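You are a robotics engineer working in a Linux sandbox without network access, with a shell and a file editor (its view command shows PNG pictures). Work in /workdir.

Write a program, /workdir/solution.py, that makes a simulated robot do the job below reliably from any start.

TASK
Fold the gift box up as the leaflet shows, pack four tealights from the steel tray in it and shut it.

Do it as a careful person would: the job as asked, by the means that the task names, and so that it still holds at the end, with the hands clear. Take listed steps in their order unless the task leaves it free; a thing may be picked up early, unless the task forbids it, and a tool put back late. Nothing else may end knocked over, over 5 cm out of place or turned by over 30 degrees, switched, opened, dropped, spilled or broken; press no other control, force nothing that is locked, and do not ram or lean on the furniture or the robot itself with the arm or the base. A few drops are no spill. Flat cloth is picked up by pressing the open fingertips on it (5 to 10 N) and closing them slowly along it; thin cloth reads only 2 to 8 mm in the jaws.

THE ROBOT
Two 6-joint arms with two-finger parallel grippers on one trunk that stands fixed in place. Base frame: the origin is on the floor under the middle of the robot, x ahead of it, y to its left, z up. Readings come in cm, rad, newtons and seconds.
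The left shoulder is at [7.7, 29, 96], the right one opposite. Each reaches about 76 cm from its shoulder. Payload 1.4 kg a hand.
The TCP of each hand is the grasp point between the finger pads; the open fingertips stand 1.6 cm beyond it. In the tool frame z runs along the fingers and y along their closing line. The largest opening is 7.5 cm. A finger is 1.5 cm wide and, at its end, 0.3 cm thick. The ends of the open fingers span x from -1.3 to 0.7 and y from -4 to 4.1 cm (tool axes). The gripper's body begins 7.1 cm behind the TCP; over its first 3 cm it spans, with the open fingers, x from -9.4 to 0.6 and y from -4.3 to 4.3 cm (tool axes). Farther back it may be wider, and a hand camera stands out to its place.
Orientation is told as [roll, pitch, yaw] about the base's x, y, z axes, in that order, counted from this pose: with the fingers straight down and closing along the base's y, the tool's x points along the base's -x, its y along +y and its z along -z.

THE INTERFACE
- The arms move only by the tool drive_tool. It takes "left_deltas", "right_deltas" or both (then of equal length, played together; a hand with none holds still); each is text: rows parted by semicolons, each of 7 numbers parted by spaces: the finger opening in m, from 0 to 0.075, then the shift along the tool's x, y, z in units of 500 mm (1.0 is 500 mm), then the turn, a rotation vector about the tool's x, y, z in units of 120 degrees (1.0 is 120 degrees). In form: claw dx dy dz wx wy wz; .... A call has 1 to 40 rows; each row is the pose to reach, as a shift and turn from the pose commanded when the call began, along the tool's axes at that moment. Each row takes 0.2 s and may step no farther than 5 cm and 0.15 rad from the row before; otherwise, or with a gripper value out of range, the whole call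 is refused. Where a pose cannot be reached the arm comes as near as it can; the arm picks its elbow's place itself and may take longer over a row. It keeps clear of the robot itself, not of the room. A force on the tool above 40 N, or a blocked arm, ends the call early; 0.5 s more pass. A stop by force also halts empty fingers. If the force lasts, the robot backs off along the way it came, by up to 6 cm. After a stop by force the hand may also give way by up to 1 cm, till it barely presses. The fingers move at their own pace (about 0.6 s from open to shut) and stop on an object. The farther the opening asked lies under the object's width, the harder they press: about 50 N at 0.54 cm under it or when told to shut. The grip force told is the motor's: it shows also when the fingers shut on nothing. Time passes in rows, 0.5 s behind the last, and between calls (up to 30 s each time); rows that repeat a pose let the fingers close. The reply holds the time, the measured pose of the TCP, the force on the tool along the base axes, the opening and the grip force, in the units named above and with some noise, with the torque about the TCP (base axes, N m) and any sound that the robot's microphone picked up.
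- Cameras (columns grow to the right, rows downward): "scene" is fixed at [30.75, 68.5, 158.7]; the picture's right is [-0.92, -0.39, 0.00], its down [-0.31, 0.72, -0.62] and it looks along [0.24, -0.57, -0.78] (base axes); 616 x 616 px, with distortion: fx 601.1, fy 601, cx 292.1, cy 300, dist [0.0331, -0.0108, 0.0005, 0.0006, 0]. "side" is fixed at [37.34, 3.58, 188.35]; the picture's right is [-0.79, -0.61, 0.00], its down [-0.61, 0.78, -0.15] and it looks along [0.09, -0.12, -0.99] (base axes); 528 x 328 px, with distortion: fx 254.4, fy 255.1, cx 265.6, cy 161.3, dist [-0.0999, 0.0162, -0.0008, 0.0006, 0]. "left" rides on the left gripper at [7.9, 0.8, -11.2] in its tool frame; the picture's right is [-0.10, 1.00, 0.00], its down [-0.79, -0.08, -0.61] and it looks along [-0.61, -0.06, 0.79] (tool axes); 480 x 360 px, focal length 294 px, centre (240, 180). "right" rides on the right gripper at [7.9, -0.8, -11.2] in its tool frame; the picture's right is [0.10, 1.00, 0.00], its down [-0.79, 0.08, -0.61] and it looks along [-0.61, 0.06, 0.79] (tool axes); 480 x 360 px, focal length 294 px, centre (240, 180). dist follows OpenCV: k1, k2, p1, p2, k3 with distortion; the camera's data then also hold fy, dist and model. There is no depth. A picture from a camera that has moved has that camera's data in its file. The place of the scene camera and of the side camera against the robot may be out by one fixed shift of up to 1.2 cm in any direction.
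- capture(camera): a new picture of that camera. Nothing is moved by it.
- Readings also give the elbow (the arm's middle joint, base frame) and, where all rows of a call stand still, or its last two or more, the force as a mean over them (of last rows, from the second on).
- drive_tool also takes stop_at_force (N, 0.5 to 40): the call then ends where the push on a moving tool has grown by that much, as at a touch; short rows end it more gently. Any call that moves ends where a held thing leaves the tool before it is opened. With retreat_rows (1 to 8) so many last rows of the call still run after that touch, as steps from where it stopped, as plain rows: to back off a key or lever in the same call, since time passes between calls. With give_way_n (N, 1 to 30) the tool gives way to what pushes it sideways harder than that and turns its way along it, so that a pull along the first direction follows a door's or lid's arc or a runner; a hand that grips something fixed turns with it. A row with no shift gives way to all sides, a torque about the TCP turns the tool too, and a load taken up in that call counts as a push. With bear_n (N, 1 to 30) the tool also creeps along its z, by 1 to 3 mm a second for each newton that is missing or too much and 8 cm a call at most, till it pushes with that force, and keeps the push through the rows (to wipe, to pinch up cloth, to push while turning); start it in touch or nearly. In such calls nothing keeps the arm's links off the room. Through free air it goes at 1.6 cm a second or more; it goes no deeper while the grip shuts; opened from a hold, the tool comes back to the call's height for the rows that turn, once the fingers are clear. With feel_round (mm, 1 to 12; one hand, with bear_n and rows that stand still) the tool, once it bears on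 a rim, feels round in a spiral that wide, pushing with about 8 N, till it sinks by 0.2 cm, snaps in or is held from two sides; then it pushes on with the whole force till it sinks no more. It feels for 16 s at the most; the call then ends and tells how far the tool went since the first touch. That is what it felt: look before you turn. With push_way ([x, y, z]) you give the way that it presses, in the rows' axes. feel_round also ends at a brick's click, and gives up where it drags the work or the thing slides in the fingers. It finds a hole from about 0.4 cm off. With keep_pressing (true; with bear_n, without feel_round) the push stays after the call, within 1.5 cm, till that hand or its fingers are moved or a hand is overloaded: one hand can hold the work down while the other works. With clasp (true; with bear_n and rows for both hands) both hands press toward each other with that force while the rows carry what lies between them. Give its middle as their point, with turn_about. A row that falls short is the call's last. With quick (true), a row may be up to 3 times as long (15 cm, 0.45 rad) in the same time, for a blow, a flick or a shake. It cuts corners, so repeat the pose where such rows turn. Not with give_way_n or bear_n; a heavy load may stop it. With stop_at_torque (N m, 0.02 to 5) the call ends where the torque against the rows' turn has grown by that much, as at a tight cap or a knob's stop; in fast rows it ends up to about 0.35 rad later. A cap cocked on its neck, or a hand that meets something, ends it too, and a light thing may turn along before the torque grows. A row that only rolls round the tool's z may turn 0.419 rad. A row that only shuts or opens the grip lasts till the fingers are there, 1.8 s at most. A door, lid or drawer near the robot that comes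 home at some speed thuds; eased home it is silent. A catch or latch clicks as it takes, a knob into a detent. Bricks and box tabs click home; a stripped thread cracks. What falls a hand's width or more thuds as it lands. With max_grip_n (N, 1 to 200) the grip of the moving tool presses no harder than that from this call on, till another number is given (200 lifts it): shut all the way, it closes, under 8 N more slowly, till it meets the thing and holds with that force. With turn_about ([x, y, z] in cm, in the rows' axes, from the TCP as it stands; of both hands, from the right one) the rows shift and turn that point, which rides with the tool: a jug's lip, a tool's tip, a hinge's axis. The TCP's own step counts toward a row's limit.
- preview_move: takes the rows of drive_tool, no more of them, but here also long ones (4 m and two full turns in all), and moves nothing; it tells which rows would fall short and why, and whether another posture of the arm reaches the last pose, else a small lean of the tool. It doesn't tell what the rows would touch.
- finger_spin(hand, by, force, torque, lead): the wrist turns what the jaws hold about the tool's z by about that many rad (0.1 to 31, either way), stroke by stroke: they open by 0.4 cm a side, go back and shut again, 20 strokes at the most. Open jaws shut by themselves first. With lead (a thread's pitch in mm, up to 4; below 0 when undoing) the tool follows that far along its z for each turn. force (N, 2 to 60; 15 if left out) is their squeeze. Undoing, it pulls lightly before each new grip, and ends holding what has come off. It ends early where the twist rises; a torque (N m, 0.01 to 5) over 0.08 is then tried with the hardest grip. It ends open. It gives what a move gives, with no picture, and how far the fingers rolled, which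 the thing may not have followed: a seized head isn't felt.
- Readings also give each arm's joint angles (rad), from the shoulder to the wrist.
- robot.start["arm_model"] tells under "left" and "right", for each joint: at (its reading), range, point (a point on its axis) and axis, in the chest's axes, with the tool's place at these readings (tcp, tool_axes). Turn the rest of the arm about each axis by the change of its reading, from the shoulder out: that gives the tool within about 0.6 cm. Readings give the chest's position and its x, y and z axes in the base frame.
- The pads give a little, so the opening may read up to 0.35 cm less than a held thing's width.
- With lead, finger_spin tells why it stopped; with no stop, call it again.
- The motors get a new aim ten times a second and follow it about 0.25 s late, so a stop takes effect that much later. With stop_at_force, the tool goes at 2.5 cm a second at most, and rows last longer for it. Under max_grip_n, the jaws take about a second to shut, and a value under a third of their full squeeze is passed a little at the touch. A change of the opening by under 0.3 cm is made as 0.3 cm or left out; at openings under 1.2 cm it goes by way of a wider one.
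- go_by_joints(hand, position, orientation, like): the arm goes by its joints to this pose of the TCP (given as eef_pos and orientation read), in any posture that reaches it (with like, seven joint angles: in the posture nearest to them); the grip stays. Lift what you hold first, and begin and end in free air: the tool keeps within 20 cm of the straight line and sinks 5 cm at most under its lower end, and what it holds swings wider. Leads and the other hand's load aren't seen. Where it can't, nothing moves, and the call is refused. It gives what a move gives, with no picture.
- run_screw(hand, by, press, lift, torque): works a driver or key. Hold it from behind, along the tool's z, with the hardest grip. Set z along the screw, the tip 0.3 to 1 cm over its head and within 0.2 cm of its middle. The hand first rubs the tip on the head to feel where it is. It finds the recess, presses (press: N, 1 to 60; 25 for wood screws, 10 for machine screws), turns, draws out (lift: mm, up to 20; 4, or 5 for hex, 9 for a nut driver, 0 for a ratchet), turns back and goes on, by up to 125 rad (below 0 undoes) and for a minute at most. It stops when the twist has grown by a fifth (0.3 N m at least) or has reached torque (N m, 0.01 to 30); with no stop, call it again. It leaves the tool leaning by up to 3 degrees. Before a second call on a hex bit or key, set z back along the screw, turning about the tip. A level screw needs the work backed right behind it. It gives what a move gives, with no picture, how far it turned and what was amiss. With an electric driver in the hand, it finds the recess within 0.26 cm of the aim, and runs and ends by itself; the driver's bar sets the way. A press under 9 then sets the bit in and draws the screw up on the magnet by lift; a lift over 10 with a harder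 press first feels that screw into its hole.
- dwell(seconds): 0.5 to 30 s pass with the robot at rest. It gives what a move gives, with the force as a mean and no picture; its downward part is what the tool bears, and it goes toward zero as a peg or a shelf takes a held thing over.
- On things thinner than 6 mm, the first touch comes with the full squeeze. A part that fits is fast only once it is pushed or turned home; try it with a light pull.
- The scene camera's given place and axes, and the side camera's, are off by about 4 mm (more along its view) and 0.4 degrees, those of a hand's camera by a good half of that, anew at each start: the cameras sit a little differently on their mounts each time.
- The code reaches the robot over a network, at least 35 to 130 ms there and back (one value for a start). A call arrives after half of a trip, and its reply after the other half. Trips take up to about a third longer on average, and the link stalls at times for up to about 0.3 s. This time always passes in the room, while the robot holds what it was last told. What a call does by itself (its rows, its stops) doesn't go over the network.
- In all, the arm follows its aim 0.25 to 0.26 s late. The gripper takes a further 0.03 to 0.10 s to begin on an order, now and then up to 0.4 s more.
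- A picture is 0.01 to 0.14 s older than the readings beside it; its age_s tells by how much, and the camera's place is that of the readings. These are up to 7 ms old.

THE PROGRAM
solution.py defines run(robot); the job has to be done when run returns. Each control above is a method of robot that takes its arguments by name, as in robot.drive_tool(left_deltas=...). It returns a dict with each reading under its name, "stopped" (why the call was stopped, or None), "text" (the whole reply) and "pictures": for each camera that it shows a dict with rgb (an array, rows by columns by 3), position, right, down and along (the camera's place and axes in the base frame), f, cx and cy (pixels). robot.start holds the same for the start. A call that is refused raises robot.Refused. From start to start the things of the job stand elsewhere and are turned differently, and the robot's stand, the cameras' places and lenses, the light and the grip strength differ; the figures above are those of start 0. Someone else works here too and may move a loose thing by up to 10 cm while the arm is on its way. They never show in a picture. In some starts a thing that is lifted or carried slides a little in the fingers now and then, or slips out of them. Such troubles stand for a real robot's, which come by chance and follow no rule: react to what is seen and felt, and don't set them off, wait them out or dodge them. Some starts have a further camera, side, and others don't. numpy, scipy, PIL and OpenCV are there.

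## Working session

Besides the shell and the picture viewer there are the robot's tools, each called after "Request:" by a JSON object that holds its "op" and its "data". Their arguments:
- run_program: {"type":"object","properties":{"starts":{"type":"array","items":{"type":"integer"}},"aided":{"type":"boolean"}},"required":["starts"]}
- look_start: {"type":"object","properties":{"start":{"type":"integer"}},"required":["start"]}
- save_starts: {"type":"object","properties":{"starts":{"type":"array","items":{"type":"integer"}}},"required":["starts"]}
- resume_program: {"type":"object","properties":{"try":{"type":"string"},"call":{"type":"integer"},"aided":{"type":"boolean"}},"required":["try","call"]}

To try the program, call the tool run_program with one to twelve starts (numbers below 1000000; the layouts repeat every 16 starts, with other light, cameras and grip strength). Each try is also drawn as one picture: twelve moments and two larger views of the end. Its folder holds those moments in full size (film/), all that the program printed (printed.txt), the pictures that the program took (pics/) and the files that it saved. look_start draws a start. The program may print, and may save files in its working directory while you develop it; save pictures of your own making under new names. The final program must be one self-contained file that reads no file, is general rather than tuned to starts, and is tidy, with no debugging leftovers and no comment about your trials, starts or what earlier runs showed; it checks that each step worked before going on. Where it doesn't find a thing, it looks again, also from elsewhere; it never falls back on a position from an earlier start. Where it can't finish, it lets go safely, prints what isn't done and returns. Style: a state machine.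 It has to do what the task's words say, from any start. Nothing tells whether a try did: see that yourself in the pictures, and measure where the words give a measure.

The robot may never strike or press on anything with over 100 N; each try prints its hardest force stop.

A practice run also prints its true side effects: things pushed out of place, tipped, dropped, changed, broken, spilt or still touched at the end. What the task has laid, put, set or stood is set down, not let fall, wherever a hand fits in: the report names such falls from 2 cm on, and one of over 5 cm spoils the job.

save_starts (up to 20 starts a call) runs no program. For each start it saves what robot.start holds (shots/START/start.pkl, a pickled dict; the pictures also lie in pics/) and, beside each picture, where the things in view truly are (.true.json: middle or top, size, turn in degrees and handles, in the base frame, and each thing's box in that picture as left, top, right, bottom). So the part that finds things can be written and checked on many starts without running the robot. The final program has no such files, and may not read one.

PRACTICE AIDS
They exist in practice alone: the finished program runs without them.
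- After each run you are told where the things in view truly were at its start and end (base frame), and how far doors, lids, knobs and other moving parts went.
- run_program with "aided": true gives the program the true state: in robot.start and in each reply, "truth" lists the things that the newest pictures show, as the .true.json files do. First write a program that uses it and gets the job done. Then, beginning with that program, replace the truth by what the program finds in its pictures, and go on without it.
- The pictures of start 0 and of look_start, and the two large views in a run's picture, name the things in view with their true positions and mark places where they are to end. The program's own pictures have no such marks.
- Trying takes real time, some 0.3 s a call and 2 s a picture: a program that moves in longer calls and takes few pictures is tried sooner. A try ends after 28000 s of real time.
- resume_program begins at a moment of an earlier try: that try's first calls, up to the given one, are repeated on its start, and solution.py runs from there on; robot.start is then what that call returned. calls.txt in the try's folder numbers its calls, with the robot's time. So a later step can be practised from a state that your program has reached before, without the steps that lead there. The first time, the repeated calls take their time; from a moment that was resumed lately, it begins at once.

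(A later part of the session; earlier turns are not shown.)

```bash
cd /workdir && cat src/f_folding.py
```

```text
# ---------------------------------------------------------------- deeds of the hands

PRESS = 19  # with which the inner finger holds the card down


def side_of(name):
    """Of a hinge, along the box's x; of a hand, along the robot's y."""
    return 1 if name.endswith(("+", "left")) else -1


def raised(stop, height, speed=2.5):
    return Stop(shift(z=height) @ stop.tip, stop.gap, speed=speed)


def backed_off(stop, distance, speed=2.5):
    return Stop(stop.tip @ shift(z=-distance), stop.gap, speed=speed)


def clearance(spheres, others):
    distances = np.linalg.norm(spheres[0][:, None] - others[0], axis=2)
    return (distances - spheres[1][:, None] - others[1]).min()


class Hands(Body):
    """What the hands can do to the card, the tray and the tealights."""

    def __init__(self, robot):
        super().__init__(robot)
        self.parked, self.holding = set(), set()
        self.work_place = self.tray = self.tray_home = self.taken_from = None

    # -- getting about

    def look(self, hand, *viewpoints):
        """Bring the belief up to date with the hand's camera, from where it is and from further
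        viewpoints: card that is seen edge on leaves much in doubt. Returns the last picture."""
        if self.arms[hand].astray:
            with suppress(self.robot.Refused):
                self.swing(hand, self.arms[hand].aimed_tip)
        self.belief.loosen(1.5, *HINGES)
        self.belief.expect_shift(0.3, 0.7)
        views = [self.view(hand)]
        for stop in viewpoints:
            self.move(hand, stop)
            views.append(self.view(hand))
        if not self.belief.see(*views):
            raise Lost("the box is not where it was")
        if self.work_place is not None and not self.box_is_at(self.work_place, 6):
            raise Failed("the box has left its place")
        return views[-1]

    def box_is_at(self, place, tolerance):
        distance, angle = apart(self.belief.box, place)
        return distance < tolerance and np.degrees(angle) < 3 * tolerance

    def rise(self, hand):
        arm = self.arms[hand]
        tops = [apply(m, PANELS[name].corners)[:, 2].max() for name, m in self.belief.poses().items()]
        lack = max(self.belief.table + 11, max(tops) + 4) - arm.aimed_tip[2, 3]
        self.holding.discard(hand)
        if lack > 1:
            self.move(hand, Stop(arm.aimed_tip), Stop(shift(z=lack) @ arm.aimed_tip))

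    def park(self, hand):
        if hand not in self.parked:
            self.rise(hand)
            aside = 42 if hand == "left" else -35
            self.swing(hand, pose(attitude(0), (30, aside, self.belief.table + 24)))
            self.parked.add(hand)

    def approach(self, hand, tip, gap=None):
        """Bring a hand over its work; the other one makes way, unless it holds the box."""
        for other in set(HANDS) - {hand} - self.holding:
            self.park(other)
        self.rise(hand)
        self.parked.discard(hand)
        here = self.arms[hand].aimed_tip
        if self.holding and abs(here[0, 3] - tip[0, 3]) > 7:  # round the other hand
            self.swing(hand, self.arms[hand].reaching((here + tip)[:3, 3] / 2 + (0, 8 * side_of(hand), 2), 0))
        self.swing(hand, tip)
        if gap is not None:
            self.move(hand, Stop(tip, gap), max_grip_n=200)

    def let_go(self, hand):
        arm = self.arms[hand]
        if hand not in self.parked:
            arm.extra, arm.gap = np.zeros(6), arm.opening
            self.move(hand, Stop(arm.tip, min(7.5, arm.opening + 2), speed=1))
            self.rise(hand)

    # -- raising a panel with one hand

    def nick(self, cut, length, angle):
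        """Start a crease in a panel that lies nearly flat. With one finger in the crease and one on the
        table, the hand closes until the panel is a strut between them; then it tilts and takes it along."""
        arm, lifted = cut.arm, min(1, max(0, angle) / 6)
        first, last = 3.15 - length - 0.5 * lifted, 0.22 - length / 2

        def level(opening, z=-0.3, press=15, speed=0.5):
            middle = np.interp(opening, (length, length + 1.2), (last, first))
            return cut.stop((middle - 3.75, z), 3.5, OUTER, 7.5, (0, -press), speed, opening, 0)

        def tilted(tilt, less):
            return cut.stop(foot, -tilt, INNER, gap, (0, -PRESS), 0.5, gap - less)

        self.move(arm.hand, level(7.5, 1 + 1.7 * lifted, 0, 2))
        self.settle(arm.hand, 0.2)
        with suppress(Stopped):  # the edge may snap off the finger with a jolt
            self.move(arm.hand, level(7.5, press=0, speed=0.8), *map(level, np.linspace(7.5, length, 12)),
                      level(length), max_grip_n=35)
            foot, gap = cut.where(INNER), arm.opening
            most = next((tilt for tilt in range(44, 30, -2) if arm.posture(tilted(tilt, 0).tip)[1] < 0.1), 30)
            self.move(arm.hand, tilted(-2, 0.35), tilted(4, 0.35), tilted(12, 0.7), tilted(most, 0.7))
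            if arm.squeeze > 3:
                self.wait(3)
        self.release(cut)

    def release(self, cut):
        """Open, so that the panel springs back, and draw the hand out."""
        arm, foot, lean = cut.arm, cut.where(INNER), cut.lean
        arm.gap = arm.opening
        free = cut.stop(foot + (0, 0.6), max(lean, -15), INNER, 7, speed=1)
        self.move(arm.hand, cut.stop(foot, lean, INNER, arm.gap, (0, -6), 1),
                  cut.stop(foot, lean, INNER, 7, (0, -4), 0.6), free, backed_off(free, 5),
                  cut.lookout(INNER), max_grip_n=200)

    def scoop(self, cut, length, angle, end, seconds):
        """The outer finger takes a raised edge, the inner one climbs the panel's face as they
        close, until the panel stands between them. The hand then turns it on to `end`."""
        arm, depth = cut.arm, length * sin(angle)

        def forked(fold, off=0.0, press=None, speed=0.3):
            gap = min(length * cos(fold) + 0.3, (depth * cos(fold) + CARD) / sin(fold)) + 1.6 * off
            press = np.interp(fold, (25, 60), (16, 5)) if press is None else press
            return cut.stop(on_panels([fold], [length]) - (off, depth), 0, OUTER, min(gap, 7.5), (0, -press),
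                            speed, min(gap, 7.5) - 0.3 * (fold > angle), 0)

        def gripped(fold, gap=0.0, speed=0.6):
            return cut.stop(on_panels([fold], [length - depth], 0), 90 - fold, gap=gap, force=(0, -3), speed=speed)

        self.move(arm.hand, raised(forked(angle, 1.1, 0), depth + 1, 2))
        self.settle(arm.hand)
        folds = [fold for fold in (13, 16, 20, 24, 28, 33, 40, 50, 62, 75) if fold > angle + 1]
        self.move(arm.hand, raised(forked(angle, 1.1, 0), -0.4, 0.8), forked(angle, 1.1, 8, 1),
                  forked(angle, 0.2, 8), forked(angle), *[forked(fold) for fold in folds if fold < 40], max_grip_n=45)
        if arm.squeeze > 3 or angle > 25:
            self.move(arm.hand, *[forked(fold) for fold in folds if fold >= 40], gripped(90, speed=0.3))
            end = next((fold for fold in range(end, 105, -5) if arm.posture(gripped(fold + 3).tip)[1] < 0.1), 105)
            way = np.linspace(90, end, 4)
            with suppress(Stopped):  # the ears may bar the last of the way
                self.move(arm.hand, *[gripped(fold) for fold in way])
            self.wait(seconds)
            self.move(arm.hand, *[gripped(fold, speed=1) for fold in way[-2::-1]])
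        arm.gap = arm.opening
        free = Stop(arm.tip, 7, speed=1)
        self.move(arm.hand, raised(free, 0.3, 1), raised(free, 6), cut.lookout(INNER), max_grip_n=200)

    def flatten(self, cut, length, angle, seconds):
        """Lay a standing panel over on the card, so that it springs back to about upright."""
        hand, inside = cut.arm.hand, min(4.8, 6.6 - length * cos(angle))
        self.move(hand, cut.stop((inside, length * sin(angle) + 1.3), 0, INNER, 7.5, speed=2))
        self.settle(hand)
        self.move(hand, cut.stop((inside, -0.4), 0, INNER, 7.5, speed=0.8),
                  cut.stop((inside, -0.4), 0, INNER, 7.5, (0, -10), 1, share=0.5))
        foot = cut.where(INNER)
        start = foot[0] + length * cos(angle - 5)
        stops = [cut.stop(foot, -tilt, INNER, gap, (push, -PRESS - push / 4), 0.6) for tilt, gap, push in zip(
            (5, 19, 32, 34, 34), np.linspace(start, 1.5, 5), (0, 0, 2, 6, 8))]
        with suppress(Stopped):
            self.move(hand, cut.stop(foot, 0, INNER, 7.5, (0, -PRESS), 1), *stops, max_grip_n=25)
        self.wait(seconds)
        self.release(cut)

    def fold_up(self, cut, length, enough, end=140, seconds=4):
        """Fold a panel, round after round, until it stays at `enough`.
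        Card springs back, so it is turned as far as `end` and held there for some `seconds`."""
        hand, hinge, belief, flattened, scooped = cut.arm.hand, cut.hinge, self.belief, 0, False
        ears = [name for name in HINGES if PANELS[name].parent == hinge]
        for attempt in range(8):
            if self.keep_place(2.2) or not attempt:
                self.approach(hand, cut.stop((2, 14)).tip, 7.5)
                self.look(hand)
                self.move(hand, cut.lookout(INNER))
                self.look(hand, cut.lookout(OUTER))
            angle = belief.angles[hinge]
            if angle >= enough or flattened >= 2 and angle > enough - 8:
                return
            if angle < (25 if scooped else 14):
                belief.expect_fold(hinge, angle + 14, angle)
                self.nick(cut, length, angle)
                scooped = False
            elif angle < 54:
                belief.expect_fold(hinge, 0.5 * end, angle)
                self.scoop(cut, length, angle, end, seconds)
                scooped = True
            else:
                belief.expect_fold(hinge, 89, angle)
                for ear in ears:  # they meet the floor and are bent back
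                    belief.expect_angle(ear, belief.angles[ear] - 16, 12)
                self.flatten(cut, length, angle, 15 if ears else 4)
                flattened += 1
            self.look(hand, cut.lookout(OUTER))
            if belief.angles[hinge] >= enough:
                return
        raise Failed(f"the {hinge} does not stay up")

    def wall_section(self, arm, hinge):
        return Section(arm, hinge, -5.5, [(2, 0)])

    def right_wall(self, hand, hinge):
        """Push a side wall that has sagged outward back past the upright."""
        cut = self.wall_section(self.arms[hand], hinge)
        edge = -WALL * cos(min(90, self.belief.angles[hinge]))

        def stop(x, z, speed=2.5):
            return cut.stop((x, z), 0, OUTER, 4, speed=speed)

        self.approach(hand, stop(edge - 1.5, 11).tip, 4)
        self.belief.expect_angle(hinge, 85, 6)
        self.belief.expect_shift(0.6, 2)
        self.move(hand, stop(edge - 1.5, 7), stop(edge - 1.5, 3.2), stop(edge - 0.5, 3.2))
        self.trace(hand, [stop(-0.2, 3.2, 1)], [stop(0.5, 3.2, 1)])
        self.wait(5)
        self.move(hand, stop(-1.7, 3.2, 1), stop(-1.7, 10))
        self.look(hand, cut.stop((-4, 10)))

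    # -- moving and holding the box

    def keep_place(self, tolerance):
        """Bring the box back to where it is worked on, if it has strayed. Returns whether it had."""
        place = self.work_place
        if place is None:
            return False
        # Nearer, the chest is in the way; farther, the arms hardly reach.
        within = min(place[0, 3] - 1, 39) < self.belief.box[0, 3] < max(place[0, 3] + 1, 41)
        if within and self.box_is_at(place, tolerance):
            return False
        self.work_place = None
        try:
            self.carry(place)
        finally:
            self.work_place = place
        if not self.box_is_at(place, 3):
            raise Failed("the box has not come to its place")
        return True

    def carry(self, goal):
        """Take the box by a standing side wall and slide it to a place."""
        belief = self.belief
        for holder in list(self.holding):
            self.let_go(holder)

        def cost(cut):
            there = goal @ inverse(belief.box) @ cut.stop((0, 1.8)).tip
            return cut.awkwardness + cut.arm.awkwardness(there) + 0.05 * abs(cut.along - 2)

        cut = min((Section(arm, hinge, along, [(0, 0)]) for arm in self.arms.values()
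                   for hinge in ("side+", "side-") if belief.angles[hinge] > 50
                   for along in (-4, 0, 4)), key=cost)
        hand, arm = cut.arm.hand, cut.arm
        self.approach(hand, cut.stop((0, 10)).tip, 4)
        self.look(hand)
        fold = belief.angles[cut.hinge]
        grasp = cut.stop(on_panels([fold], [1.7], 0), gap=4 + 4 * abs(cos(fold)), speed=1.5)
        self.move(hand, raised(grasp, 7), raised(grasp, 4), grasp)
        self.settle(hand)
        self.grip(hand, 0, 40)
        if arm.opening > 0.8:
            raise Failed("the side wall is not between the fingers")
        held, end = inverse(arm.tip) @ belief.box, Stop(goal @ inverse(belief.box) @ grasp.tip, 0)
        try:
            self.move(hand, raised(Stop(grasp.tip), 0.3), raised(end, 0.3, 1.5), end, through=False)
            self.settle(hand)
        finally:
            belief.expect_box(arm.tip @ held, 1.0, 4)
            belief.loosen(3, cut.hinge)
        self.move(hand, Stop(end.tip, grasp.gap), Stop(end.tip), raised(Stop(end.tip), 9))
        self.look(hand)

    def hold_floor(self, hand, busy):
        """Stand shut fingers on the floor, leaning away from the other hand's `busy` poses."""
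        arm, belief = self.arms[hand], self.belief
        other = next(a for a in self.arms.values() if a is not arm)
        taken = [np.concatenate(part) for part in zip(
            *[belief.arm_spheres(other.hand, other.posture(tip)[0]) for tip in busy])]
        card = np.vstack([apply(m, PANELS[name].samples) for name, m in belief.poses().items()])
        card = card[card[:, 2] > belief.table + 1]
        choices = []
        for x, roll, toward, lean in product((-3, 0, 3), (-90, -45, 0, 45, 90), range(-60, 61, 30), (20, 35)):
            point = apply(belief.box, (x, 6, 0.2))
            tip = pose(attitude(arm.bearing(point) + roll, lean, toward - roll), point)
            q, shortfall = arm.posture(tip)
            centres, radii = belief.arm_spheres(hand, q)
            room = min(clearance((centres[1:], radii[1:]), (card, 0)),
                       (centres[3:, 2] - radii[3:]).min() - belief.table)
            choices.append((min(clearance((centres, radii), taken), 4) + 2 * min(room, 1.5)
                            - 5 * shortfall - 0.02 * lean - 0.005 * abs(roll), inverse(belief.box) @ tip))
        grasp = max(choices, key=lambda choice: choice[0])[1]
        self.approach(hand, shift(z=11) @ belief.box @ grasp, 0)
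        self.look(hand)
        tip = belief.box @ grasp
        self.move(hand, Stop(shift(z=8) @ tip), Stop(shift(z=2) @ tip), Stop(tip, speed=1))
        self.holding.add(hand)

    def bear_down(self, hand):
        """Press where the hand stands, unless it does; any stop takes the press away."""
        if not self.arms[hand].force.any():
            self.move(hand, Stop(self.arms[hand].aimed_tip, force=(0, 0, -22)))

    def hold_front(self, hand, outward=0.0):
        """Take the rolled front wall between the fingers, by so much farther out than its middle."""
        cut = Section(self.arms[hand], "front", outward * self.belief.box[0, 0])
        self.approach(hand, Section(self.arms[hand], "front").stop((0.33, 10)).tip, 4)
        self.look(hand)
        self.move(hand, cut.stop((0.33, 8), gap=4), cut.stop((0.33, 1.5), gap=4))
        self.settle(hand)
        grasp = cut.stop((0.33, 1.5))
        self.move(hand, grasp, grasp, cut.stop((0.33, 1.5), force=(0, -5)), max_grip_n=30)
        self.belief.expect_shift(0.3, 1.5)
        self.holding.add(hand)

    # -- the ears

    def ear_stop(self, arm, hinge, fold, off=0.0):
        """A fingertip low on an ear's outer face, where the side wall bears the push best."""
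        belief, side, end = self.belief, side_of(hinge), -1 if "front" in hinge else 1
        ear = panel_poses(belief.box, {**belief.angles, hinge: fold})[hinge]
        length = np.ptp(PANELS[hinge].corners[:, 1])
        point = apply(ear, (side * (HALF_WIDTH + 1), end * (EAR_CREASE + 0.7 * length), -off))
        point[2] = belief.table + 1.2
        outward, away, bearing = azimuth(-ear[:3, 2]), azimuth(end * belief.box[:3, 1]), arm.bearing(point)
        wanted = wrap(away - bearing) + (wrap(outward - away) if fold > 90 else 0)
        yaw = bearing + np.clip(wanted, -108, 108)
        lean = np.interp(fold, (110, 135), (0, 22)) * sin(min(90, 1.5 * abs(bearing + wanted - yaw)))
        finger = np.sign(side * belief.box[:3, 0] @ attitude(away)[:, 1])
        tip = pose(attitude(yaw, lean, outward + 180 - yaw), point) @ shift(-0.7, -2 * finger)
        lowest = apply(tip, list(product((-1.3, 0.7), (-2.3, 2.3), (0,))))[:, 2].min()
        return raised(Stop(tip, 4), max(0, belief.table + 0.7 - lowest), 1.5)  # clear of the floor's slots

    def over_end(self, hand, hinge):
        """A viewpoint that shows one end of the box from aslant."""
        point = apply(self.belief.box, (0, -9 if "front" in hinge else 9, 2))
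        return Stop(self.arms[hand].viewpoint(point, 27), speed=4)

    def fold_ear(self, hand, hinge, enough):
        """Sweep an ear inward, far past its place, until it stays at `enough`."""
        arm, belief = self.arms[hand], self.belief

        def stop(fold, off=0.0):
            return self.ear_stop(arm, hinge, fold, off)

        self.approach(hand, raised(stop(belief.angles[hinge], 1.5), 10).tip, 4)
        belief.expect_fold(hinge, belief.angles[hinge], -30)
        self.look(hand)
        for end in (155, 162, 166):
            angle = belief.angles[hinge]
            if angle >= enough:
                return
            belief.expect_fold(hinge, 85, angle)
            belief.loosen(6, PANELS[hinge].parent)
            self.move(hand, raised(stop(angle, 1.5), 8), raised(stop(angle, 1.5), 5), stop(angle, 1.5))
            self.settle(hand)
            folds = [fold for fold in (15, 40, 65, 90, 112, 134, end) if fold > angle + 5]
            self.trace(hand, *[[stop(fold - 10), stop(fold)] for fold in folds], [stop(end)])
            self.wait(8)
            self.move(hand, stop(end - 20), stop(115), stop(95), raised(stop(95), 9))
            self.look(hand, self.over_end(hand, hinge))
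        if belief.angles[hinge] < enough:
            raise Failed(f"the {hinge} does not stay in")

    # -- the double front wall

    # Pairs of the front wall's angle and the roll over its rim, as the three creases share them
    # when the inner wall is pushed from below and from above.
    SWEEP_WAY = ((15, 4), (35, 7), (55, 10), (72, 12), (86, 14), (90, 20), (90, 30), (90, 45), (88, 62), (86, 80),
                 (85, 100))
    TUCK_WAY = ((62, 28), (74, 38), (78, 55), (79, 75), (81, 95), (83, 113), (85, 130))

    def front_angles(self):
        angles = self.belief.angles
        return angles["front"], angles["rim"] + angles["inner"]

    def expect_front(self, *pairs):
        self.belief.guesses = [{"front": front, "rim": 0.5 * roll, "inner": 0.5 * roll} for front, roll in pairs]
        self.belief.loosen(5, "front ear+", "front ear-", "side+", "side-")
        self.belief.expect_shift(0.4, 1.5)

    def lift_front(self, hand, push):
        """Press a fingertip against the inner wall's end, take it up along and let it down gently, which
        leaves it just off the table. Wedge the finger under it and bend the front wall's crease."""
        cut, level = Section(self.arms[hand], "front"), 0
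        self.approach(hand, cut.stop((-6, 11)).tip, 7.5)
        self.look(hand)

        def at_end(fold, lean, force, off=0.0, speed=1.0):
            point = on_panels([fold], [WALL + RIM + INNER_WALL + off]) + (0, level)
            return cut.stop(point, lean, OUTER, 7.5, force, speed)

        def slide_in(lean):
            return [at_end(0, lean, (1, -10), speed=0.6), *[at_end(0, lean, (push, -9))] * 2,
                    *[at_end(0, lean, (push, -2))] * 3]

        self.expect_front((14, 2), (0, 0), (5, 2), (22, 5))
        self.move(hand, raised(at_end(0, 3, (0, 0), 1.2), 2.5, 2))
        self.settle(hand)
        self.move(hand, at_end(0, 3, (0, -5), 1.2), *[at_end(0, 3, (0, -13), 1.2)] * 2)
        level = cut.where(OUTER)[1]
        self.move(hand, *slide_in(3), *[at_end(fold, 3 + fold / 3, (push, -1.5)) for fold in (8, 16, 22, 22)])
        self.move(hand, *[at_end(fold, 10, (force, -1.5), speed=0.5) for fold, force in ((14, 5), (7, 3), (3, 2))],
                  *[at_end(3, 10, (2, -1.5))] * 2, at_end(3, 10, (0, 0), 1.2), at_end(3, 42, (0, 0), 1.2))
        self.move(hand, *[at_end(0, 42, (0, -10), 1.2)] * 2, *slide_in(42), at_end(8, 55, (push, -1.5)))
        self.move(hand, *[self.sweep_stop(cut, *pair) for pair in self.SWEEP_WAY[:2]])
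        self.wait(2)
        self.move(hand, self.sweep_stop(cut, *self.SWEEP_WAY[0]), cut.stop((-12, 3), 45, OUTER, 7.5, speed=1.5),
                  cut.stop((-11.5, 10), 18, OUTER, 7.5))
        self.look(hand, cut.stop((-12, 9)))

    def sweep_stop(self, cut, front, roll):
        lean = np.interp(front + roll, (150, 200), (55, 30))
        push = np.interp(front + roll, (84, 100, 110, 160), (1.5, 4, 7.5, 5)) * heading(front + 0.7 * roll + 90)
        return cut.stop(on_inner_wall(front, roll, np.interp(front + roll, (84, 104), (3.4, 2.7))), lean, OUTER, 7.5, push, 1.5)

    def sweep_front(self, hand):
        """Slide a finger under the inner wall's end and sweep the whole front up and over."""
        cut = Section(self.arms[hand], "front")
        self.approach(hand, cut.stop((-6, 11)).tip, 7.5)
        self.look(hand)

        def under(x, z, force=(0, 0), speed=1.0):
            return cut.stop((x, z), 55, OUTER, 7.5, force, speed)

        front = self.front_angles()[0]
        self.expect_front((55, 45), (55, 15), (front, 0), (25, 25), (70, 60), (55, 85))
        self.move(hand, under(-12.5, 5, speed=3), under(-11.5, 1.2, speed=1.5))
        self.settle(hand)
        self.move(hand, under(-11.5, 0.25, (0, -4)))
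        self.trace(hand, [under(-9.5, 0.25, (2, -4))], [under(-8.4, 0.25, (2, -4))], limit=3)
        self.trace(hand, *[[self.sweep_stop(cut, *pair)] for pair in self.SWEEP_WAY], limit=5)
        self.wait(3)
        self.move(hand, cut.stop(on_inner_wall(78, 70, 2.8), 45, OUTER, 7.5, speed=1.5),
                  cut.stop(on_inner_wall(55, 45, 3.5, 2), 45, OUTER, 7.5), cut.stop((-8, 13), gap=7.5))
        self.look(hand, cut.stop((0, 13)))

    def tuck_front(self, hand):
        """Roll the inner wall down with one finger while the other backs the front wall,
        then squeeze the two walls together at their feet, so that the tabs take."""
        cut = Section(self.arms[hand], "front")
        self.approach(hand, cut.stop((-5, 14)).tip, 5)
        self.look(hand)
        start, self.clicks = self.front_angles(), 0

        def astride(front, roll, off=0.2, push=2.0):
            lean = np.interp(roll, (55, 80, 97, 113, 130), (50, 40, 30, 20, 12))
            point, outward = on_inner_wall(front, roll, 3.6, off), heading(front - 90)
            gap = ((point - [0, CARD / 2]) @ outward - CARD / 2) / (outward @ [cos(lean), sin(lean)])
            gap = np.clip(gap, 4.5 if roll < 95 else 3.3, 7.5)
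            return cut.stop(point, lean, INNER, gap, push * heading(min(front + roll + 100, 265)), 1 if push else 2)

        def at_foot(z, gap, force, lean=0, x=-0.1):
            return cut.stop((x, z), lean, OUTER, gap, force, 1)

        self.expect_front((90, 180), (53, 86), (70, 60), (50, 50), (70, 115), start)
        if start[1] > 95:  # it has sprung back, and the inner wall has to clear the ears before it goes down
            self.move(hand, cut.stop((-7, 8), 40, OUTER, 7.5), *[
                cut.stop(on_panels([fold], [3], off), 40, OUTER, 7.5, speed=1.5)
                for fold, off in ((start[0], 2), (start[0], 0), (max(start[0], 72), 0), (90, 0))])
        else:
            self.move(hand, astride(*start, 3, 0), astride(*start, 1, 0))
        self.settle(hand)
        self.trace(hand, *[[astride(*pair)] for pair in self.TUCK_WAY if pair[1] > min(start[1] + 5, 110)],
                   *[[at_foot(z, 3.3, (0, -2), 5, -0.3)] for z in (1.8, 0.9, 0.3, 0.2)], limit=6.5)
        for gap in (2.4, 1.8, 1.3):
            self.move(hand, *[at_foot(0.9, gap, (1, 0))] * 2)
        # In a firm grip the inner wall cannot sink into the slots, so the pads slide down it in a light one.
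        for grip in (7.5, 12, 7.5, 16):
            self.move(hand, at_foot(0.9, 1.4, (0, 0)), *[at_foot(1.5, 1.4, (0, 0))] * 2)
            self.settle(hand, 0.6, 1)
            self.grip(hand, 0, grip)
            with suppress(Stopped):  # the fingers may slip down to the table with a jolt
                self.move(hand, at_foot(1.2, 0, (0, -10)), *[at_foot(0.3, 0, (0, -20))] * 4)
            self.move(hand, *[at_foot(0.3, 0, (0, -3))] * 2, max_grip_n=200)
            if self.clicks >= 2:
                break
        self.move(hand, cut.stop((0.4, 1), gap=3, speed=1.5), cut.stop((0.4, 11), gap=3))
        if self.clicks >= 2:
            self.expect_front((90, 180))
        self.look(hand, cut.stop((-7, 12)))

    def press_front_home(self, hand):
        """Press on top of the rolled wall, harder and harder, until both tabs have clicked."""
        arm, box = self.arms[hand], self.belief.box
        point = apply(box, (0, -8.2, 5.2))
        yaw = min((azimuth(sign * box[:3, 1]) for sign in (1, -1)),
                  key=lambda yaw: abs(wrap(yaw - arm.bearing(point))))

        def over(height, press=0, speed=1.5):
            return Stop(pose(attitude(yaw), point + (0, 0, height)) @ shift(0.3), 0, (0, 0, -press), speed)

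        self.approach(hand, over(7).tip, 0)
        self.expect_front((90, 180), (60, 110))
        self.move(hand, over(1))
        self.settle(hand)
        for press in (6, 12, 16, 20, 24):
            if self.clicks < 2:
                self.move(hand, over(0, press))
        self.move(hand, over(0), over(6))
        self.look(hand, Section(arm, "front").stop((-7, 12)))
```

```bash
cd /workdir && cat src/g_packing.py
```

```text
    # -- the lid

    def back_angles(self):
        angles = self.belief.angles
        return angles["back"], angles["lid"]

    def expect_back(self, *pairs):
        self.belief.guesses = [{"back": back, "lid": lid} for back, lid in pairs]
        self.belief.expect_shift(0.6, 2)

    def lid_section(self, hand):
        return Section(self.arms[hand], "back", samples=[(-8, 0), (-8, 30), (3, 30)])

    def stop_front(self, hand):
        """Stand shut fingers before the front wall, so that the box cannot slide that way."""
        cut = Section(self.arms[hand], "front", samples=[(0, 18), (0, 35)])
        self.approach(hand, cut.stop((-3, 12), 10).tip, 0)
        self.look(hand)
        self.move(hand, cut.stop((-2.5, 8), 35), cut.stop((-2, 3), 35), cut.stop((-0.6, 3), 35, speed=1))
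        self.holding.add(hand)
        return cut

    def lift_by_wing(self, hand):
        """Start the back wall's crease, so that the lid's end stays off the table. The wing is taken
        near the lid's own crease, which then has the shorter lever and does not give first."""
        belief, arm, (back, lid) = self.belief, self.arms[hand], self.back_angles()
        other = next(a for a in self.arms.values() if a is not arm)
        taken = belief.arm_spheres(other.hand, other.joints)
        most = np.clip(85 - lid, 45, 58)

        def grasp(hinge, fin, lag, lift):
            """On a wing, with the back wall at `lift`; the hand lags behind the lid's turn."""
            side = side_of(hinge)
            wing = panel_poses(belief.box, {**belief.angles, "back": lift, "lid": lid})[hinge]
            point = apply(wing, (side * (PANELS["wing+"].pivot[0] + 1.9), 18.5, CARD / 2))
            turn = rx(lift + lid - lag * lift / most) @ ry(side * (90 - belief.angles[hinge])) @ attitude(fin)
            return pose(belief.box[:3, :3] @ turn, point)

        def cost(way):
            tips = [grasp(*way, lift) for lift in (back, most / 2, most)]
            room = clearance(belief.arm_spheres(hand, arm.solve(tips[-1])), taken)
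            return arm.awkwardness(*tips) + 0.03 * way[2] - 2 * min(room, 4)

        way = min(product(("wing+", "wing-"), (90, -90), (20, 32, 44)), key=cost)

        def stop(lift, gap=0):
            return Stop(grasp(*way, lift), gap, speed=1.2)

        self.approach(hand, backed_off(stop(back), 9).tip, 4)
        self.look(hand)
        self.expect_back((16, lid), (back, lid), (30, lid + 3), (0, lid + 20))
        self.move(hand, backed_off(stop(back, 4), 7), backed_off(stop(back, 4), 4), stop(back, 4))
        self.settle(hand)
        self.grip(hand, 0, 12)
        with suppress(Stopped):  # the other arm may bar the last of the way
            self.trace(hand, *[[stop(lift - 8), stop(lift)] for lift in np.linspace(back, most, 4)[1:]], limit=3)
        self.wait(3)
        self.move(hand, *[stop(lift) for lift in np.linspace(most, 26, 3)[1:]])
        self.grip(hand, 4, 12)
        self.move(hand, backed_off(stop(26, 4), 7))
        self.approach(hand, self.lid_section(hand).stop((-19, 19), 10).tip, 7.5)
        self.look(hand)

    def sweep_lid(self, hand):
        """Slide a finger under the lid's end and sweep the back wall upright."""
        cut = self.lid_section(hand)
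        self.approach(hand, cut.stop((-19, 19), 10).tip, 7.5)
        self.look(hand)
        back, lid = self.back_angles()
        x, z = on_lid(back, lid, LID)
        low = max(0.5, z - 2.5)
        self.expect_back((45, 10), (back, lid), (30, 5), (55, 20), (60, 40))
        self.move(hand, *[cut.stop(point, lean, OUTER, 7.5, speed=speed) for point, lean, speed in (
            ((x - 4, z + 7), 44, 3), ((x - 2.5, low), 50, 1.5), ((x + 2, low), 50, 1.5))])
        way = ((back + 10, 8, 50, 14.3), (max(back + 15, 35), 11, 50, 14), (55, 12, 50, 13.8),
               (75, 14, 48, 13.5), (88, 24, 45, 13.2), (90, 36, 42, 13))
        self.move(hand, *[cut.stop(on_lid(b, l, along), lean, OUTER, 7.5, 0.5 * heading(b + l + 90), 2)
                          for b, l, lean, along in way])
        self.wait(1.5)
        self.move(hand, cut.stop(on_lid(80, 22, 13), 45, OUTER, 7.5, speed=2),
                  cut.stop(on_lid(55, 15, 13.5), 48, OUTER, 7.5, speed=2),
                  cut.stop(on_lid(55, 15, 13.5) + [-11, 2], 50, OUTER, 7.5))
        self.look(hand)

    def close_lid(self, hand, front):
        """One hand, astride the back corner, brings the lid down. The other, which waits in the
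        section `front`, folds the flap in and stays at the rim as a shoehorn for it."""
        belief, helper, cut = self.belief, front.arm.hand, self.lid_section(hand)

        def astride(back, lid, push=0.0, speed=1.5, off=0.0):
            lean = np.interp(back + lid, (65, 90, 120, 157, 180), (50, 42, 38, 34, 14))
            inward = heading(back + lid + 90)
            off += CARD / 2 + 0.35 * max(0, inward @ [cos(lean), sin(lean)])
            point = on_lid(back, lid, np.interp(back + lid, (157, 180), (6.3, 6.9)), off)
            return cut.stop(point, lean, INNER, 7.5, push * inward, speed)

        def at_flap(lid, flap, offset, push=0.0, speed=1.2):
            x, z = on_panels([90, lid, flap], [WALL, LID, FLAP], 0)
            return front.stop(np.array([2 * HALF_LENGTH - x, z]) - offset, 18, force=(push, 0), speed=speed)

        def at_rim(x, z, push=0.0):
            return front.stop((x, z), 22, force=(push, 0), speed=0.8)

        back, lid = self.back_angles()
        upright = max(lid + 10, 25)
        self.parked.discard(hand)
        self.move(hand, cut.stop((-23, 15), 38, gap=7.5))
        self.expect_back((50, 50), (45, 15), (65, 55), (55, 30), (90, 90), (80, 75))
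        self.move(hand, astride(back, lid, speed=2.5, off=3), astride(back, lid, off=0.5),
                  astride((back + 90) / 2, (lid + upright) / 2, 1), astride(90, upright, 1))
        self.move(hand, *[astride(90, fold, 2) for fold in np.linspace(upright, 67, 4)[1:]])
        self.settle(hand)
        self.move(helper, front.stop((-3, 3), 35), front.stop((-4, 8.5), 18))
        self.settle(helper)
        belief.guesses = [{"lid": fold} for fold in (64, 54, 74)]
        belief.expect_angle("back", 90, 1)
        belief.loosen(3, "flap")
        self.look(helper)
        lid, flap = belief.angles["lid"], belief.angles["flap"]
        self.expect_back((90, 92), (50, 55), (80, 75), (65, 55), (90, 80), (45, 25))
        belief.expect_angle("flap", 70, 12)
        self.move(helper, at_flap(lid, flap, (1.3, 1.1)), at_flap(lid, flap, (0.3, 1.0), 1),
                  *[at_flap(lid, fold, (0.3, 1.0), 3) for fold in np.linspace(flap, 100, 4)[1:]])
        self.move_both({hand: [astride(90, 72, 4, 0.5)], helper: [at_flap(69, 103, (0.3, 1.0), 4, 0.8)]})
        self.move_both({hand: [astride(90, 79, 6, 0.5)], helper: [at_rim(1.3, 5.0, 4)]})
        self.move(hand, astride(90, 88, 13, 0.5))
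        self.wait(1)
        self.move_both({hand: [astride(90, 90, 10, 0.5)], helper: [at_rim(0.4, 6.0), at_rim(-2.5, 6.2)]})
        self.wait(1.5)
        self.move(hand, astride(90, 90), astride(90, 90, off=2.5),
                  cut.stop((-3, 14), 25, gap=7.5), cut.stop((-16, 22), 15, gap=7.5))
        self.move(helper, front.stop((-5, 12), 18))
        self.holding.discard(helper)
        self.look(helper)

    def push_box(self, hand, distance):
        """Push the shut box to the robot's left, with two fingers on its wall."""
        belief = self.belief

        def stop(travel, height, speed=2.5):
            yaw = azimuth(belief.box[:3, 1] * np.sign(belief.box[1, 1]))
            point = belief.box[:3, 3] + rz(yaw) @ [travel - HALF_LENGTH - 1.3, 0, height]
            return Stop(pose(attitude(yaw, 25), point), 7.5, speed=speed)

        self.approach(hand, stop(-3, 13).tip, 7.5)
        self.look(hand)
        goal = shift(*(stop(distance, 0).tip - stop(0, 0).tip)[:2, 3]) @ belief.box
        self.move(hand, stop(-2, 9), stop(-2, 2.8), stop(distance, 2.8, 1), stop(distance - 2, 2.8),
                  stop(distance - 3, 13))
        belief.expect_box(goal, 1.0, 4)
        self.look(hand)

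    # -- the tray and the tealights

    def tealights(self, view, height=None):
        self.belief.see_fingertips(view)
        height = self.belief.table + WAX if height is None else height
        return view.find_tealights(self.belief.camera(view)[0], height)

    def see_tray(self, hand):
        """Whether the tray shows in the hand's camera, near where it is believed to be."""
        view = self.view(hand)
        self.belief.see_fingertips(view)
        found = find_tray(view, self.belief.camera(view)[0], self.tray, self.belief.table)
        if found is not None:
            self.tray = found
        return found is not None

    def locate_tray(self, hand):
        """Look at the tray from above, if need be from several sides."""
        for aside in ((0, 0, 0), (0, 8, 0), (0, -8, 0), (-7, 0, 0)):
            self.approach(hand, self.arms[hand].viewpoint(self.tray[:3, 3] + aside, 40), 0)
            if self.see_tray(hand):
                return
        raise Failed("the tray is not to be seen")

    def slide_tray(self, hand, goal):
        """Take the tray by the middle of one side of its rim and slide it to a place."""
        arm, tray = self.arms[hand], self.tray
        grasps = [pose(rz(side)) @ pose(attitude(fin, lean), (TRAY_HALF - 0.3, 0, 0))
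                  for side, fin, lean in product((0, 90, 180, 270), (90, -90), (0, 15, 30))]
        grasp = min(grasps, key=lambda grasp: arm.awkwardness(tray @ grasp, goal @ grasp) + 3 * grasp[2, 2])
        self.approach(hand, tray @ grasp @ shift(3, 0, -15), 0)
        if not self.see_tray(hand) or apart(self.tray, tray)[0] > 3:
            raise Failed("the tray is not where it was")
        start = Stop(self.tray @ grasp, 4.5, speed=1)
        self.move(hand, backed_off(start, 8), backed_off(start, 3))
        self.settle(hand)
        self.move(hand, start, raised(start, -1.5, 1))
        level = shift(z=arm.tip[2, 3] + 0.2 - start.tip[2, 3])
        start, end = Stop(level @ start.tip, 4.5), Stop(level @ goal @ grasp, 0, speed=2)
        self.move(hand, start)
        self.grip(hand, 0)
        if not 0.07 < arm.opening < 0.9:
            raise Failed("the tray's rim is not between the fingers")
        if self.tray_home is None:
            self.tray_home = self.tray
        try:
            self.move(hand, end)
            self.settle(hand)
        finally:
            self.tray = inverse(level) @ arm.tip @ inverse(grasp)
        self.grip(hand, 3.5)
        self.move(hand, backed_off(Stop(end.tip), 10))

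    def holds_tealight(self, hand):
        arm = self.arms[hand]
        return arm.gap == 0 and 1.5 < arm.opening < 5.6 and arm.squeeze > 3

    def over(self, hand, point, height, gap, speed=2.5):
        point = np.r_[point[:2], self.belief.table + height]
        return Stop(self.arms[hand].reaching(point, 28), gap, speed=speed)

    def take_tealight(self, hand, light):
        """Go down on a tealight, looking at it twice on the way, and anew if it has been moved."""
        def before(distance, speed=2.5):
            tip = self.arms[hand].reaching(light - (0, 0, 1.2), 28, shift(-0.3), back=11)
            return Stop(tip @ shift(z=-distance), 6.5, speed=speed)

        looks = 0
        for _ in range(5):
            self.move(hand, before((11, 4.5)[looks], 3))
            seen = self.tealights(self.view(hand))
            if not seen:
                raise Failed("the tealight is not where it was")
            nearest = min(seen, key=lambda point: np.linalg.norm(point - light))
            looks, light = (looks + 1) * int(np.linalg.norm(nearest - light) < 2.5), nearest
            if looks == 2:
                break
        else:
            raise Failed("the tealight does not keep its place")
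        self.move(hand, before(3), before(0, 1.2))
        self.settle(hand)
        self.taken_from = light
        self.grip(hand, 0, 12)
        if not self.holds_tealight(hand):
            raise Failed("the fingers have missed the tealight")

    def set_tealight(self, hand, place):
        """Carry the tealight just over the walls and stand it at a place on the box's floor."""
        arm, belief = self.arms[hand], self.belief
        self.carry_tealight(hand, apply(belief.box, place))
        view = self.look(hand)
        offsets = [point - arm.tip[:3, 3] for point in self.tealights(view, arm.tip[2, 3] + 1.3)]
        offset = min(offsets + [np.full(3, 9.0)], key=np.linalg.norm)
        self.stand_tealight(hand, apply(belief.box, place) - offset * (np.linalg.norm(offset[:2]) < 2))

    def carry_tealight(self, hand, point):
        here = Stop(self.arms[hand].aimed_tip, 0)
        self.move(hand, raised(here, self.belief.table + 8 - here.tip[2, 3]), self.over(hand, point, 8, 0, 3),
                  through=False)

    def stand_tealight(self, hand, point):
        self.move(hand, self.over(hand, point, 6.8, 0), self.over(hand, point, 3.4, 0), through=False)
        self.settle(hand)
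        self.move(hand, self.over(hand, point, 0.4, 0, 1), through=False)
        if self.arms[hand].tip[2, 3] > self.belief.table + 2.6:
            raise Failed("something is under the tealight")
        self.grip(hand, 6.2)
        self.move(hand, self.over(hand, point, 11, 6.2))
```

```bash
cd /workdir && cat src/e_arms.py
```

```text
# ---------------------------------------------------------------- moving the arms

STIFFNESS = np.array([80, 80, 80, 12, 10, 10.0])  # of the joints, N m per rad
DEAD_BAND = np.array([0.007, 0.024, 0.0165, 0.021, 0.021, 0.015])  # from their friction, rad
SAG = np.array([0, 0.0045, 0.002, 0, 0, 0])  # under the arm's weight, rad
WRIST, CAMERA = np.array([(-4.4, 0, -18.3), (7.9, 0, -12.8)])  # seen from the fingertips
NEAR_LIMIT, RIGHT_LIMIT = 25, -36  # for the wrist: the chest is in the way, and maybe a shelf
CHEST = 21, 100  # the camera has to be farther out than this x, or above this z


class Stop:
    """A place on a hand's way: the tip's pose, the opening, and the force to push with
    at a point that lies `aside` along the fingers' closing line."""

    def __init__(self, tip, gap=None, force=(0, 0, 0), speed=2.5, aside=0.0):
        self.tip, self.gap, self.speed = tip, gap, speed
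        self.force = np.r_[force, np.cross(aside * tip[:3, 1], force)]


class Arm:
    """Turns ways of the true fingertips into commands that allow for the joints' offsets,
    friction and softness."""

    def __init__(self, hand, chain, belief, reply):
        self.hand, self.chain, self.belief = hand, chain, belief
        self.read(reply)
        self.gap = self.opening
        self.start_from(self.joints)

    def start_from(self, q):
        self.command, self.aim, self.astray = self.chain.tip(q), q, False
        self.lead, self.force, self.extra = np.zeros((3, 6))

    def recount(self, going_on=False):
        """After a move that was cut short, the robot counts from about where the hand stands."""
        if not going_on:
            self.start_from(self.joints)
            self.gap = self.gap if self.squeeze > 3 else self.opening
        self.command, self.astray = self.chain.tip(self.joints), True

    def read(self, reply):
        self.joints = np.array(reply[self.hand + "_joint angles"])[JOINTS]
        self.opening = reply[self.hand + "_finger_gap"]
        self.squeeze = reply[self.hand + "_grip_force"]

    @property
    def tip(self):
        return self.belief.true_tip(self.hand, self.joints)

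    @property
    def aimed_tip(self):
        return self.belief.true_tip(self.hand, self.aim)

    def solve(self, tip, near=None):
        """The joint readings at which the true fingertips stand at a pose."""
        offsets, tip = self.belief.offsets(self.hand), shift(*-self.belief.arm_shift(self.hand)) @ tip
        low, high = self.chain.limits.T + [np.maximum(offsets, 0) + 0.06, np.minimum(offsets, 0) - 0.06]
        # Pressing with an upright hand takes some spare travel of the wrist, unless it points back.
        backward = -tip[:3, 2] @ rz(self.bearing(tip[:3, 3]))[:, 0]
        low[2] = 0.7 + offsets[2]
        high[3] = min(1.46, np.interp(backward, (0.2, 0.45), (1.42, 1.51)) + offsets[3])
        start = self.chain.guess(tip) if near is None else near + offsets
        return self.chain.solve(tip, start, low, high) - offsets

    def posture(self, tip):
        """The joint readings for a pose, and how far short of it they fall."""
        q = self.solve(tip)
        distance, angle = apart(tip, self.belief.true_tip(self.hand, q))
        return q, distance + 10 * angle

    def bearing(self, point):
        return azimuth(point - self.chain.points[0])

    def radius(self, point):
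        return np.linalg.norm((point - self.chain.points[0])[:2])

    def awkwardness(self, *tips):
        total = 0
        for tip in tips:
            q, shortfall = self.posture(tip)
            total += (shortfall + 0.3 * abs(q[5]) + 0.004 * (self.radius(tip[:3, 3]) - 36) ** 2
                      + np.maximum(0, (NEAR_LIMIT, RIGHT_LIMIT) - apply(tip, WRIST)[:2]).sum())
        return total

    def reaching(self, point, lean, offset=shift(), back=0):
        """A pose at a point, with the camera toward the shoulder as far as it and the wrist have room,
        also when the hand is drawn `back` by so much."""
        def tip(turn, more):
            return pose(attitude(bearing - turn, lean + more), point) @ offset

        def cost(way):
            wrist, (x, _, z) = apply(tip(*way), (WRIST, CAMERA - (0, 0, back)))
            return (max(0, RIGHT_LIMIT - wrist[1]) + max(0, min(CHEST[0] - x, CHEST[1] - z))
                    + 0.002 * way[0] + 0.05 * way[1])

        bearing = self.bearing(point)
        return tip(*min(product(range(0, 91, 10), (0, 4, 8, 12)), key=cost))

    def viewpoint(self, point, distance):
        """A pose from which the hand's camera sees a point well clear of the fingers."""
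        return self.reaching(point, np.clip(3 * (self.radius(point) - 42), 0, 35),
                             shift(distance * sin(23) - 7.9, 0, 12.8 - distance * cos(23)))

    def steps(self, stops):
        """Joint aims, openings and forces, one for each row."""
        tip, q, gap, force, steps = self.aimed_tip, self.aim, self.gap, self.force, []
        for stop in stops:
            end_gap = gap if stop.gap is None else stop.gap
            distance, angle = apart(tip, stop.tip)
            count = int(np.ceil(max(distance / stop.speed, angle / min(0.13, 0.1 * stop.speed),
                                    abs(end_gap - gap) / 2.5,
                                    np.linalg.norm(stop.force[:3] - force[:3]) / 4, 0.1) - 0.05))
            for i in range(1, count + 1):
                share = i / count
                q = self.solve(between(tip, stop.tip, share), q)
                steps.append((q, gap + share * (end_gap - gap), force + share * (stop.force - force)))
            tip, gap, force = stop.tip, end_gap, stop.force
        return steps

    def command_for(self, q, lead, force):
        torque = self.chain.jacobian(q).T @ (force + self.extra) / 100
        low, high = self.chain.limits.T + [[0.005], [-0.005]]
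        return self.chain.tip(np.clip(q + lead - SAG + torque / STIFFNESS, low, high))

    def commands(self, steps):
        """Lead each joint by its dead band in the way that it has to go."""
        rows, lack = [], (self.aim - self.joints) * (not self.force.any())
        for q, gap, force in steps:
            rate = np.clip((q - self.aim + lack) / 0.003, -1, 1)
            self.lead = rate * DEAD_BAND + (1 - np.abs(rate)) * self.lead * 0.7
            lack = 0.6 * lack
            self.aim, self.gap, self.force = q, gap, force
            rows.append((self.command_for(q, self.lead, force), gap))
        return rows

    def text_for(self, rows):
        """The rows (tip pose, opening) as drive_tool takes them."""
        origin, lines = TIP @ inverse(self.command), []
        for self.command, gap in rows:
            delta = origin @ self.command @ inverse(TIP)
            numbers = np.r_[np.clip(gap, 0, 7.5) / 100, delta[:3, 3] / 50,
                            rotation_vector(delta[:3, :3]) / np.radians(120)]
            lines.append(" ".join(f"{n:.6f}" for n in numbers))
        return "; ".join(lines)

    def insist(self, limit):
        """Push harder from now on, by what would take up the tip's lag."""
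        jacobian = self.chain.jacobian(self.joints)[:3]
        softness = jacobian / STIFFNESS @ jacobian.T / 100
        extra = self.extra[:3] + 0.5 * np.linalg.solve(softness, (self.aimed_tip - self.tip)[:3, 3])
        self.extra[:3] = extra * limit / max(limit, np.linalg.norm(extra))

    def correction(self):
        """A row that takes up what the joints still lack of their aims."""
        lack = self.aim - self.joints
        onward = np.sign(lack) * np.maximum(np.sign(lack) * self.lead + np.abs(lack), DEAD_BAND)
        self.lead = np.where(np.abs(lack) > 0.003, np.clip(onward, -2 * DEAD_BAND, 2 * DEAD_BAND),
                             0.5 * self.lead)
        return [(self.command_for(self.aim, self.lead, self.force), self.gap)]


class Stopped(Failed):
    """A move that the robot cut short."""


class Body:
    """The robot: both arms and the cameras."""

    def __init__(self, robot):
        self.robot = robot
        start = robot.start
        chest = pose(np.array(start["chest axes"]).T, start["chest position"])
        chains = {hand: Chain(start["arm_model"][hand], chest) for hand in HANDS}
        self.belief = Belief(chains)
        self.arms = {hand: Arm(hand, chains[hand], self.belief, start) for hand in HANDS}
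        self.fixed_cameras = [name for name in start["pictures"] if name not in HANDS]
        self.clicks = 0

    def call(self, control, **arguments):
        reply = getattr(self.robot, control)(**arguments)
        self.clicks += sum(sounds.count("click") for sounds in re.findall(r"heard: (.*)", reply["text"]))
        if "left_joint angles" in reply:
            for arm in self.arms.values():
                arm.read(reply)
        return reply

    def view(self, name):
        picture = self.call("capture", camera=name)["pictures"][name]
        return View(name, picture, {hand: arm.joints for hand, arm in self.arms.items()},
                    {hand: arm.opening for hand, arm in self.arms.items()})

    def wait(self, seconds):
        self.call("dwell", seconds=seconds)

    def play(self, rows, through=True, **options):
        """Send rows (tip pose, opening) for one hand or both, split where they step too far."""
        length = max(len(r) for r in rows.values())
        rows = {hand: r + r[-1:] * (length - len(r)) for hand, r in rows.items()}
        last = {hand: self.arms[hand].command for hand in rows}
        fine = {hand: [] for hand in rows}
        to_tcp = inverse(TIP)
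        for i in range(length):
            spans = [apart(last[hand] @ to_tcp, rows[hand][i][0] @ to_tcp) for hand in rows]
            parts = int(max(max(d / 4.7, a / 0.147) for d, a in spans)) + 1
            for hand in rows:
                tip, gap = rows[hand][i]
                fine[hand] += [(between(last[hand], tip, (k + 1) / parts), gap) for k in range(parts)]
                last[hand] = tip
        count = len(next(iter(fine.values())))
        for done in range(0, count, 40):
            reply = self.call("drive_tool", **options, **{
                hand + "_deltas": self.arms[hand].text_for(fine[hand][done:done + 40]) for hand in fine})
            stop = reply["stopped"] or ""
            shortfalls = [float(cm) + 10 * float(rad) for cm, rad in
                          re.findall(r"short by ([\d.]+) cm and ([\d.]+) rad", reply["text"])]
            if not stop and not shortfalls:
                continue
            if through and "held thing left" in stop:
                rest = min(done + int(re.search(r"row (\d+)", stop)[1]), count - 1)
            else:
                rest = count if stop or max(shortfalls) > 3 else done + 40
            for hand in HANDS if stop else fine:
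                self.arms[hand].recount(going_on=hand in fine and rest < count)
            if rest < count:
                return self.play({hand: fine[hand][rest:] for hand in fine}, through, **options)
            if stop or max(shortfalls) > 3:
                raise Stopped(stop or "out of reach")

    def move(self, hand, *stops, **options):
        self.move_both({hand: stops}, **options)

    def move_both(self, ways, **options):
        self.play({hand: self.arms[hand].commands(self.arms[hand].steps(stops))
                   for hand, stops in ways.items()}, **options)

    def trace(self, hand, *ways, limit=4):
        """Go along one list of stops after the other, pushing harder where the hand lags."""
        arm = self.arms[hand]
        for stops in ways:
            self.move(hand, *stops)
            arm.insist(limit)
        arm.extra = np.zeros(6)

    def grip(self, hand, gap, force=200):
        """Move the fingers alone, and wait until they are there."""
        arm = self.arms[hand]
        arm.gap = gap
        self.play({hand: [(arm.command, gap)]}, max_grip_n=force)

    def settle(self, hand, tolerance=0.25, tries=2):
        """Bring a hand that is in free air to where it was sent."""
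        arm = self.arms[hand]
        for _ in range(tries):
            if apart(arm.tip, arm.aimed_tip)[0] < tolerance:
                break
            self.play({hand: arm.correction()})

    def swing(self, hand, tip):
        """Go by the joints; this also makes the robot's own aim known again."""
        arm = self.arms[hand]
        q = arm.solve(tip)
        tcp = arm.chain.tip(q) @ inverse(TIP)
        angles = Rotation.from_matrix(tcp[:3, :3] @ FINGERS_DOWN).as_euler("xyz")
        reply = self.call("go_by_joints", hand=hand, position=tcp[:3, 3].tolist(),
                          orientation=angles.tolist(), like=np.insert(q, 2, 0).tolist())
        if reply["stopped"]:
            for arm in self.arms.values():
                arm.recount()
            raise Stopped(reply["stopped"])
        arm.start_from(q)


OUTER, MIDDLE, INNER = -1, 0, 1  # of the two fingers, across a crease


class Section:
    """A hand that works in the upright plane across a crease, its fingers closing in that plane:
    x runs inward from the crease, z up from the table."""

    def __init__(self, arm, hinge, along=0.0, samples=((0, 0), (0, -35)), aside=0.0):
        """`samples` are pairs of x and lean that the hand will have to reach. It stands `aside`
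        toward its camera, to keep the fingers' sloping sides off a wall."""
        self.arm, self.hinge, self.along, self.aside = arm, hinge, along, aside
        costs = {}
        for self.yaw in (90, -90):
            costs[self.yaw] = arm.awkwardness(*[self.stop((x, 1), lean).tip for x, lean in samples])
        self.yaw = min(costs, key=costs.get)
        self.awkwardness = costs[self.yaw]

    @property
    def frame(self):
        panel = PANELS[self.hinge]
        inward = np.cross(panel.axis, [0, 0, 1])
        origin = panel.pivot * [1, 1, 0] + np.abs(panel.axis) * self.along
        return self.arm.belief.box @ pose(rz(azimuth(inward)), origin)

    @property
    def sense(self):
        return -np.sign(self.yaw)

    @property
    def lean(self):
        return np.degrees(np.arcsin(self.sense * self.arm.tip[2, 1]))

    def stop(self, point, lean=0.0, finger=MIDDLE, gap=0.0, force=(0, 0), speed=2.5,
             opening=None, share=1.0):
        """One finger at a point, the hand leaning outward. `opening` is asked for instead of
        `gap` to squeeze; with a `share` under 1 the other finger bears part of the force."""
        x, z = np.asarray(point) - finger * gap / 2 * np.array([cos(lean), sin(lean)])
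        frame = self.frame
        tip = frame @ pose(ry(-lean) @ attitude(self.yaw), (x, self.aside * self.sense, z))
        return Stop(tip, gap if opening is None else opening, frame[:3, :3] @ [force[0], 0, force[1]],
                    speed, finger * self.sense * share * gap / 2)

    def lookout(self, side):
        """A viewpoint clear of a standing wall that leans to one side of the crease, as far as is easy."""
        stops = {lean: self.stop((3.3 * side, 8.5), -side * lean, gap=7.5 * (side == INNER)) for lean in (0, 12, 24)}
        return stops[min(stops, key=lambda lean: self.arm.awkwardness(stops[lean].tip) - 0.05 * lean)]

    def where(self, finger):
        """Where a finger has got to."""
        tip = inverse(self.frame) @ self.arm.tip
        return apply(tip, (0, finger * self.sense * self.arm.opening / 2, 0))[[0, 2]]
```

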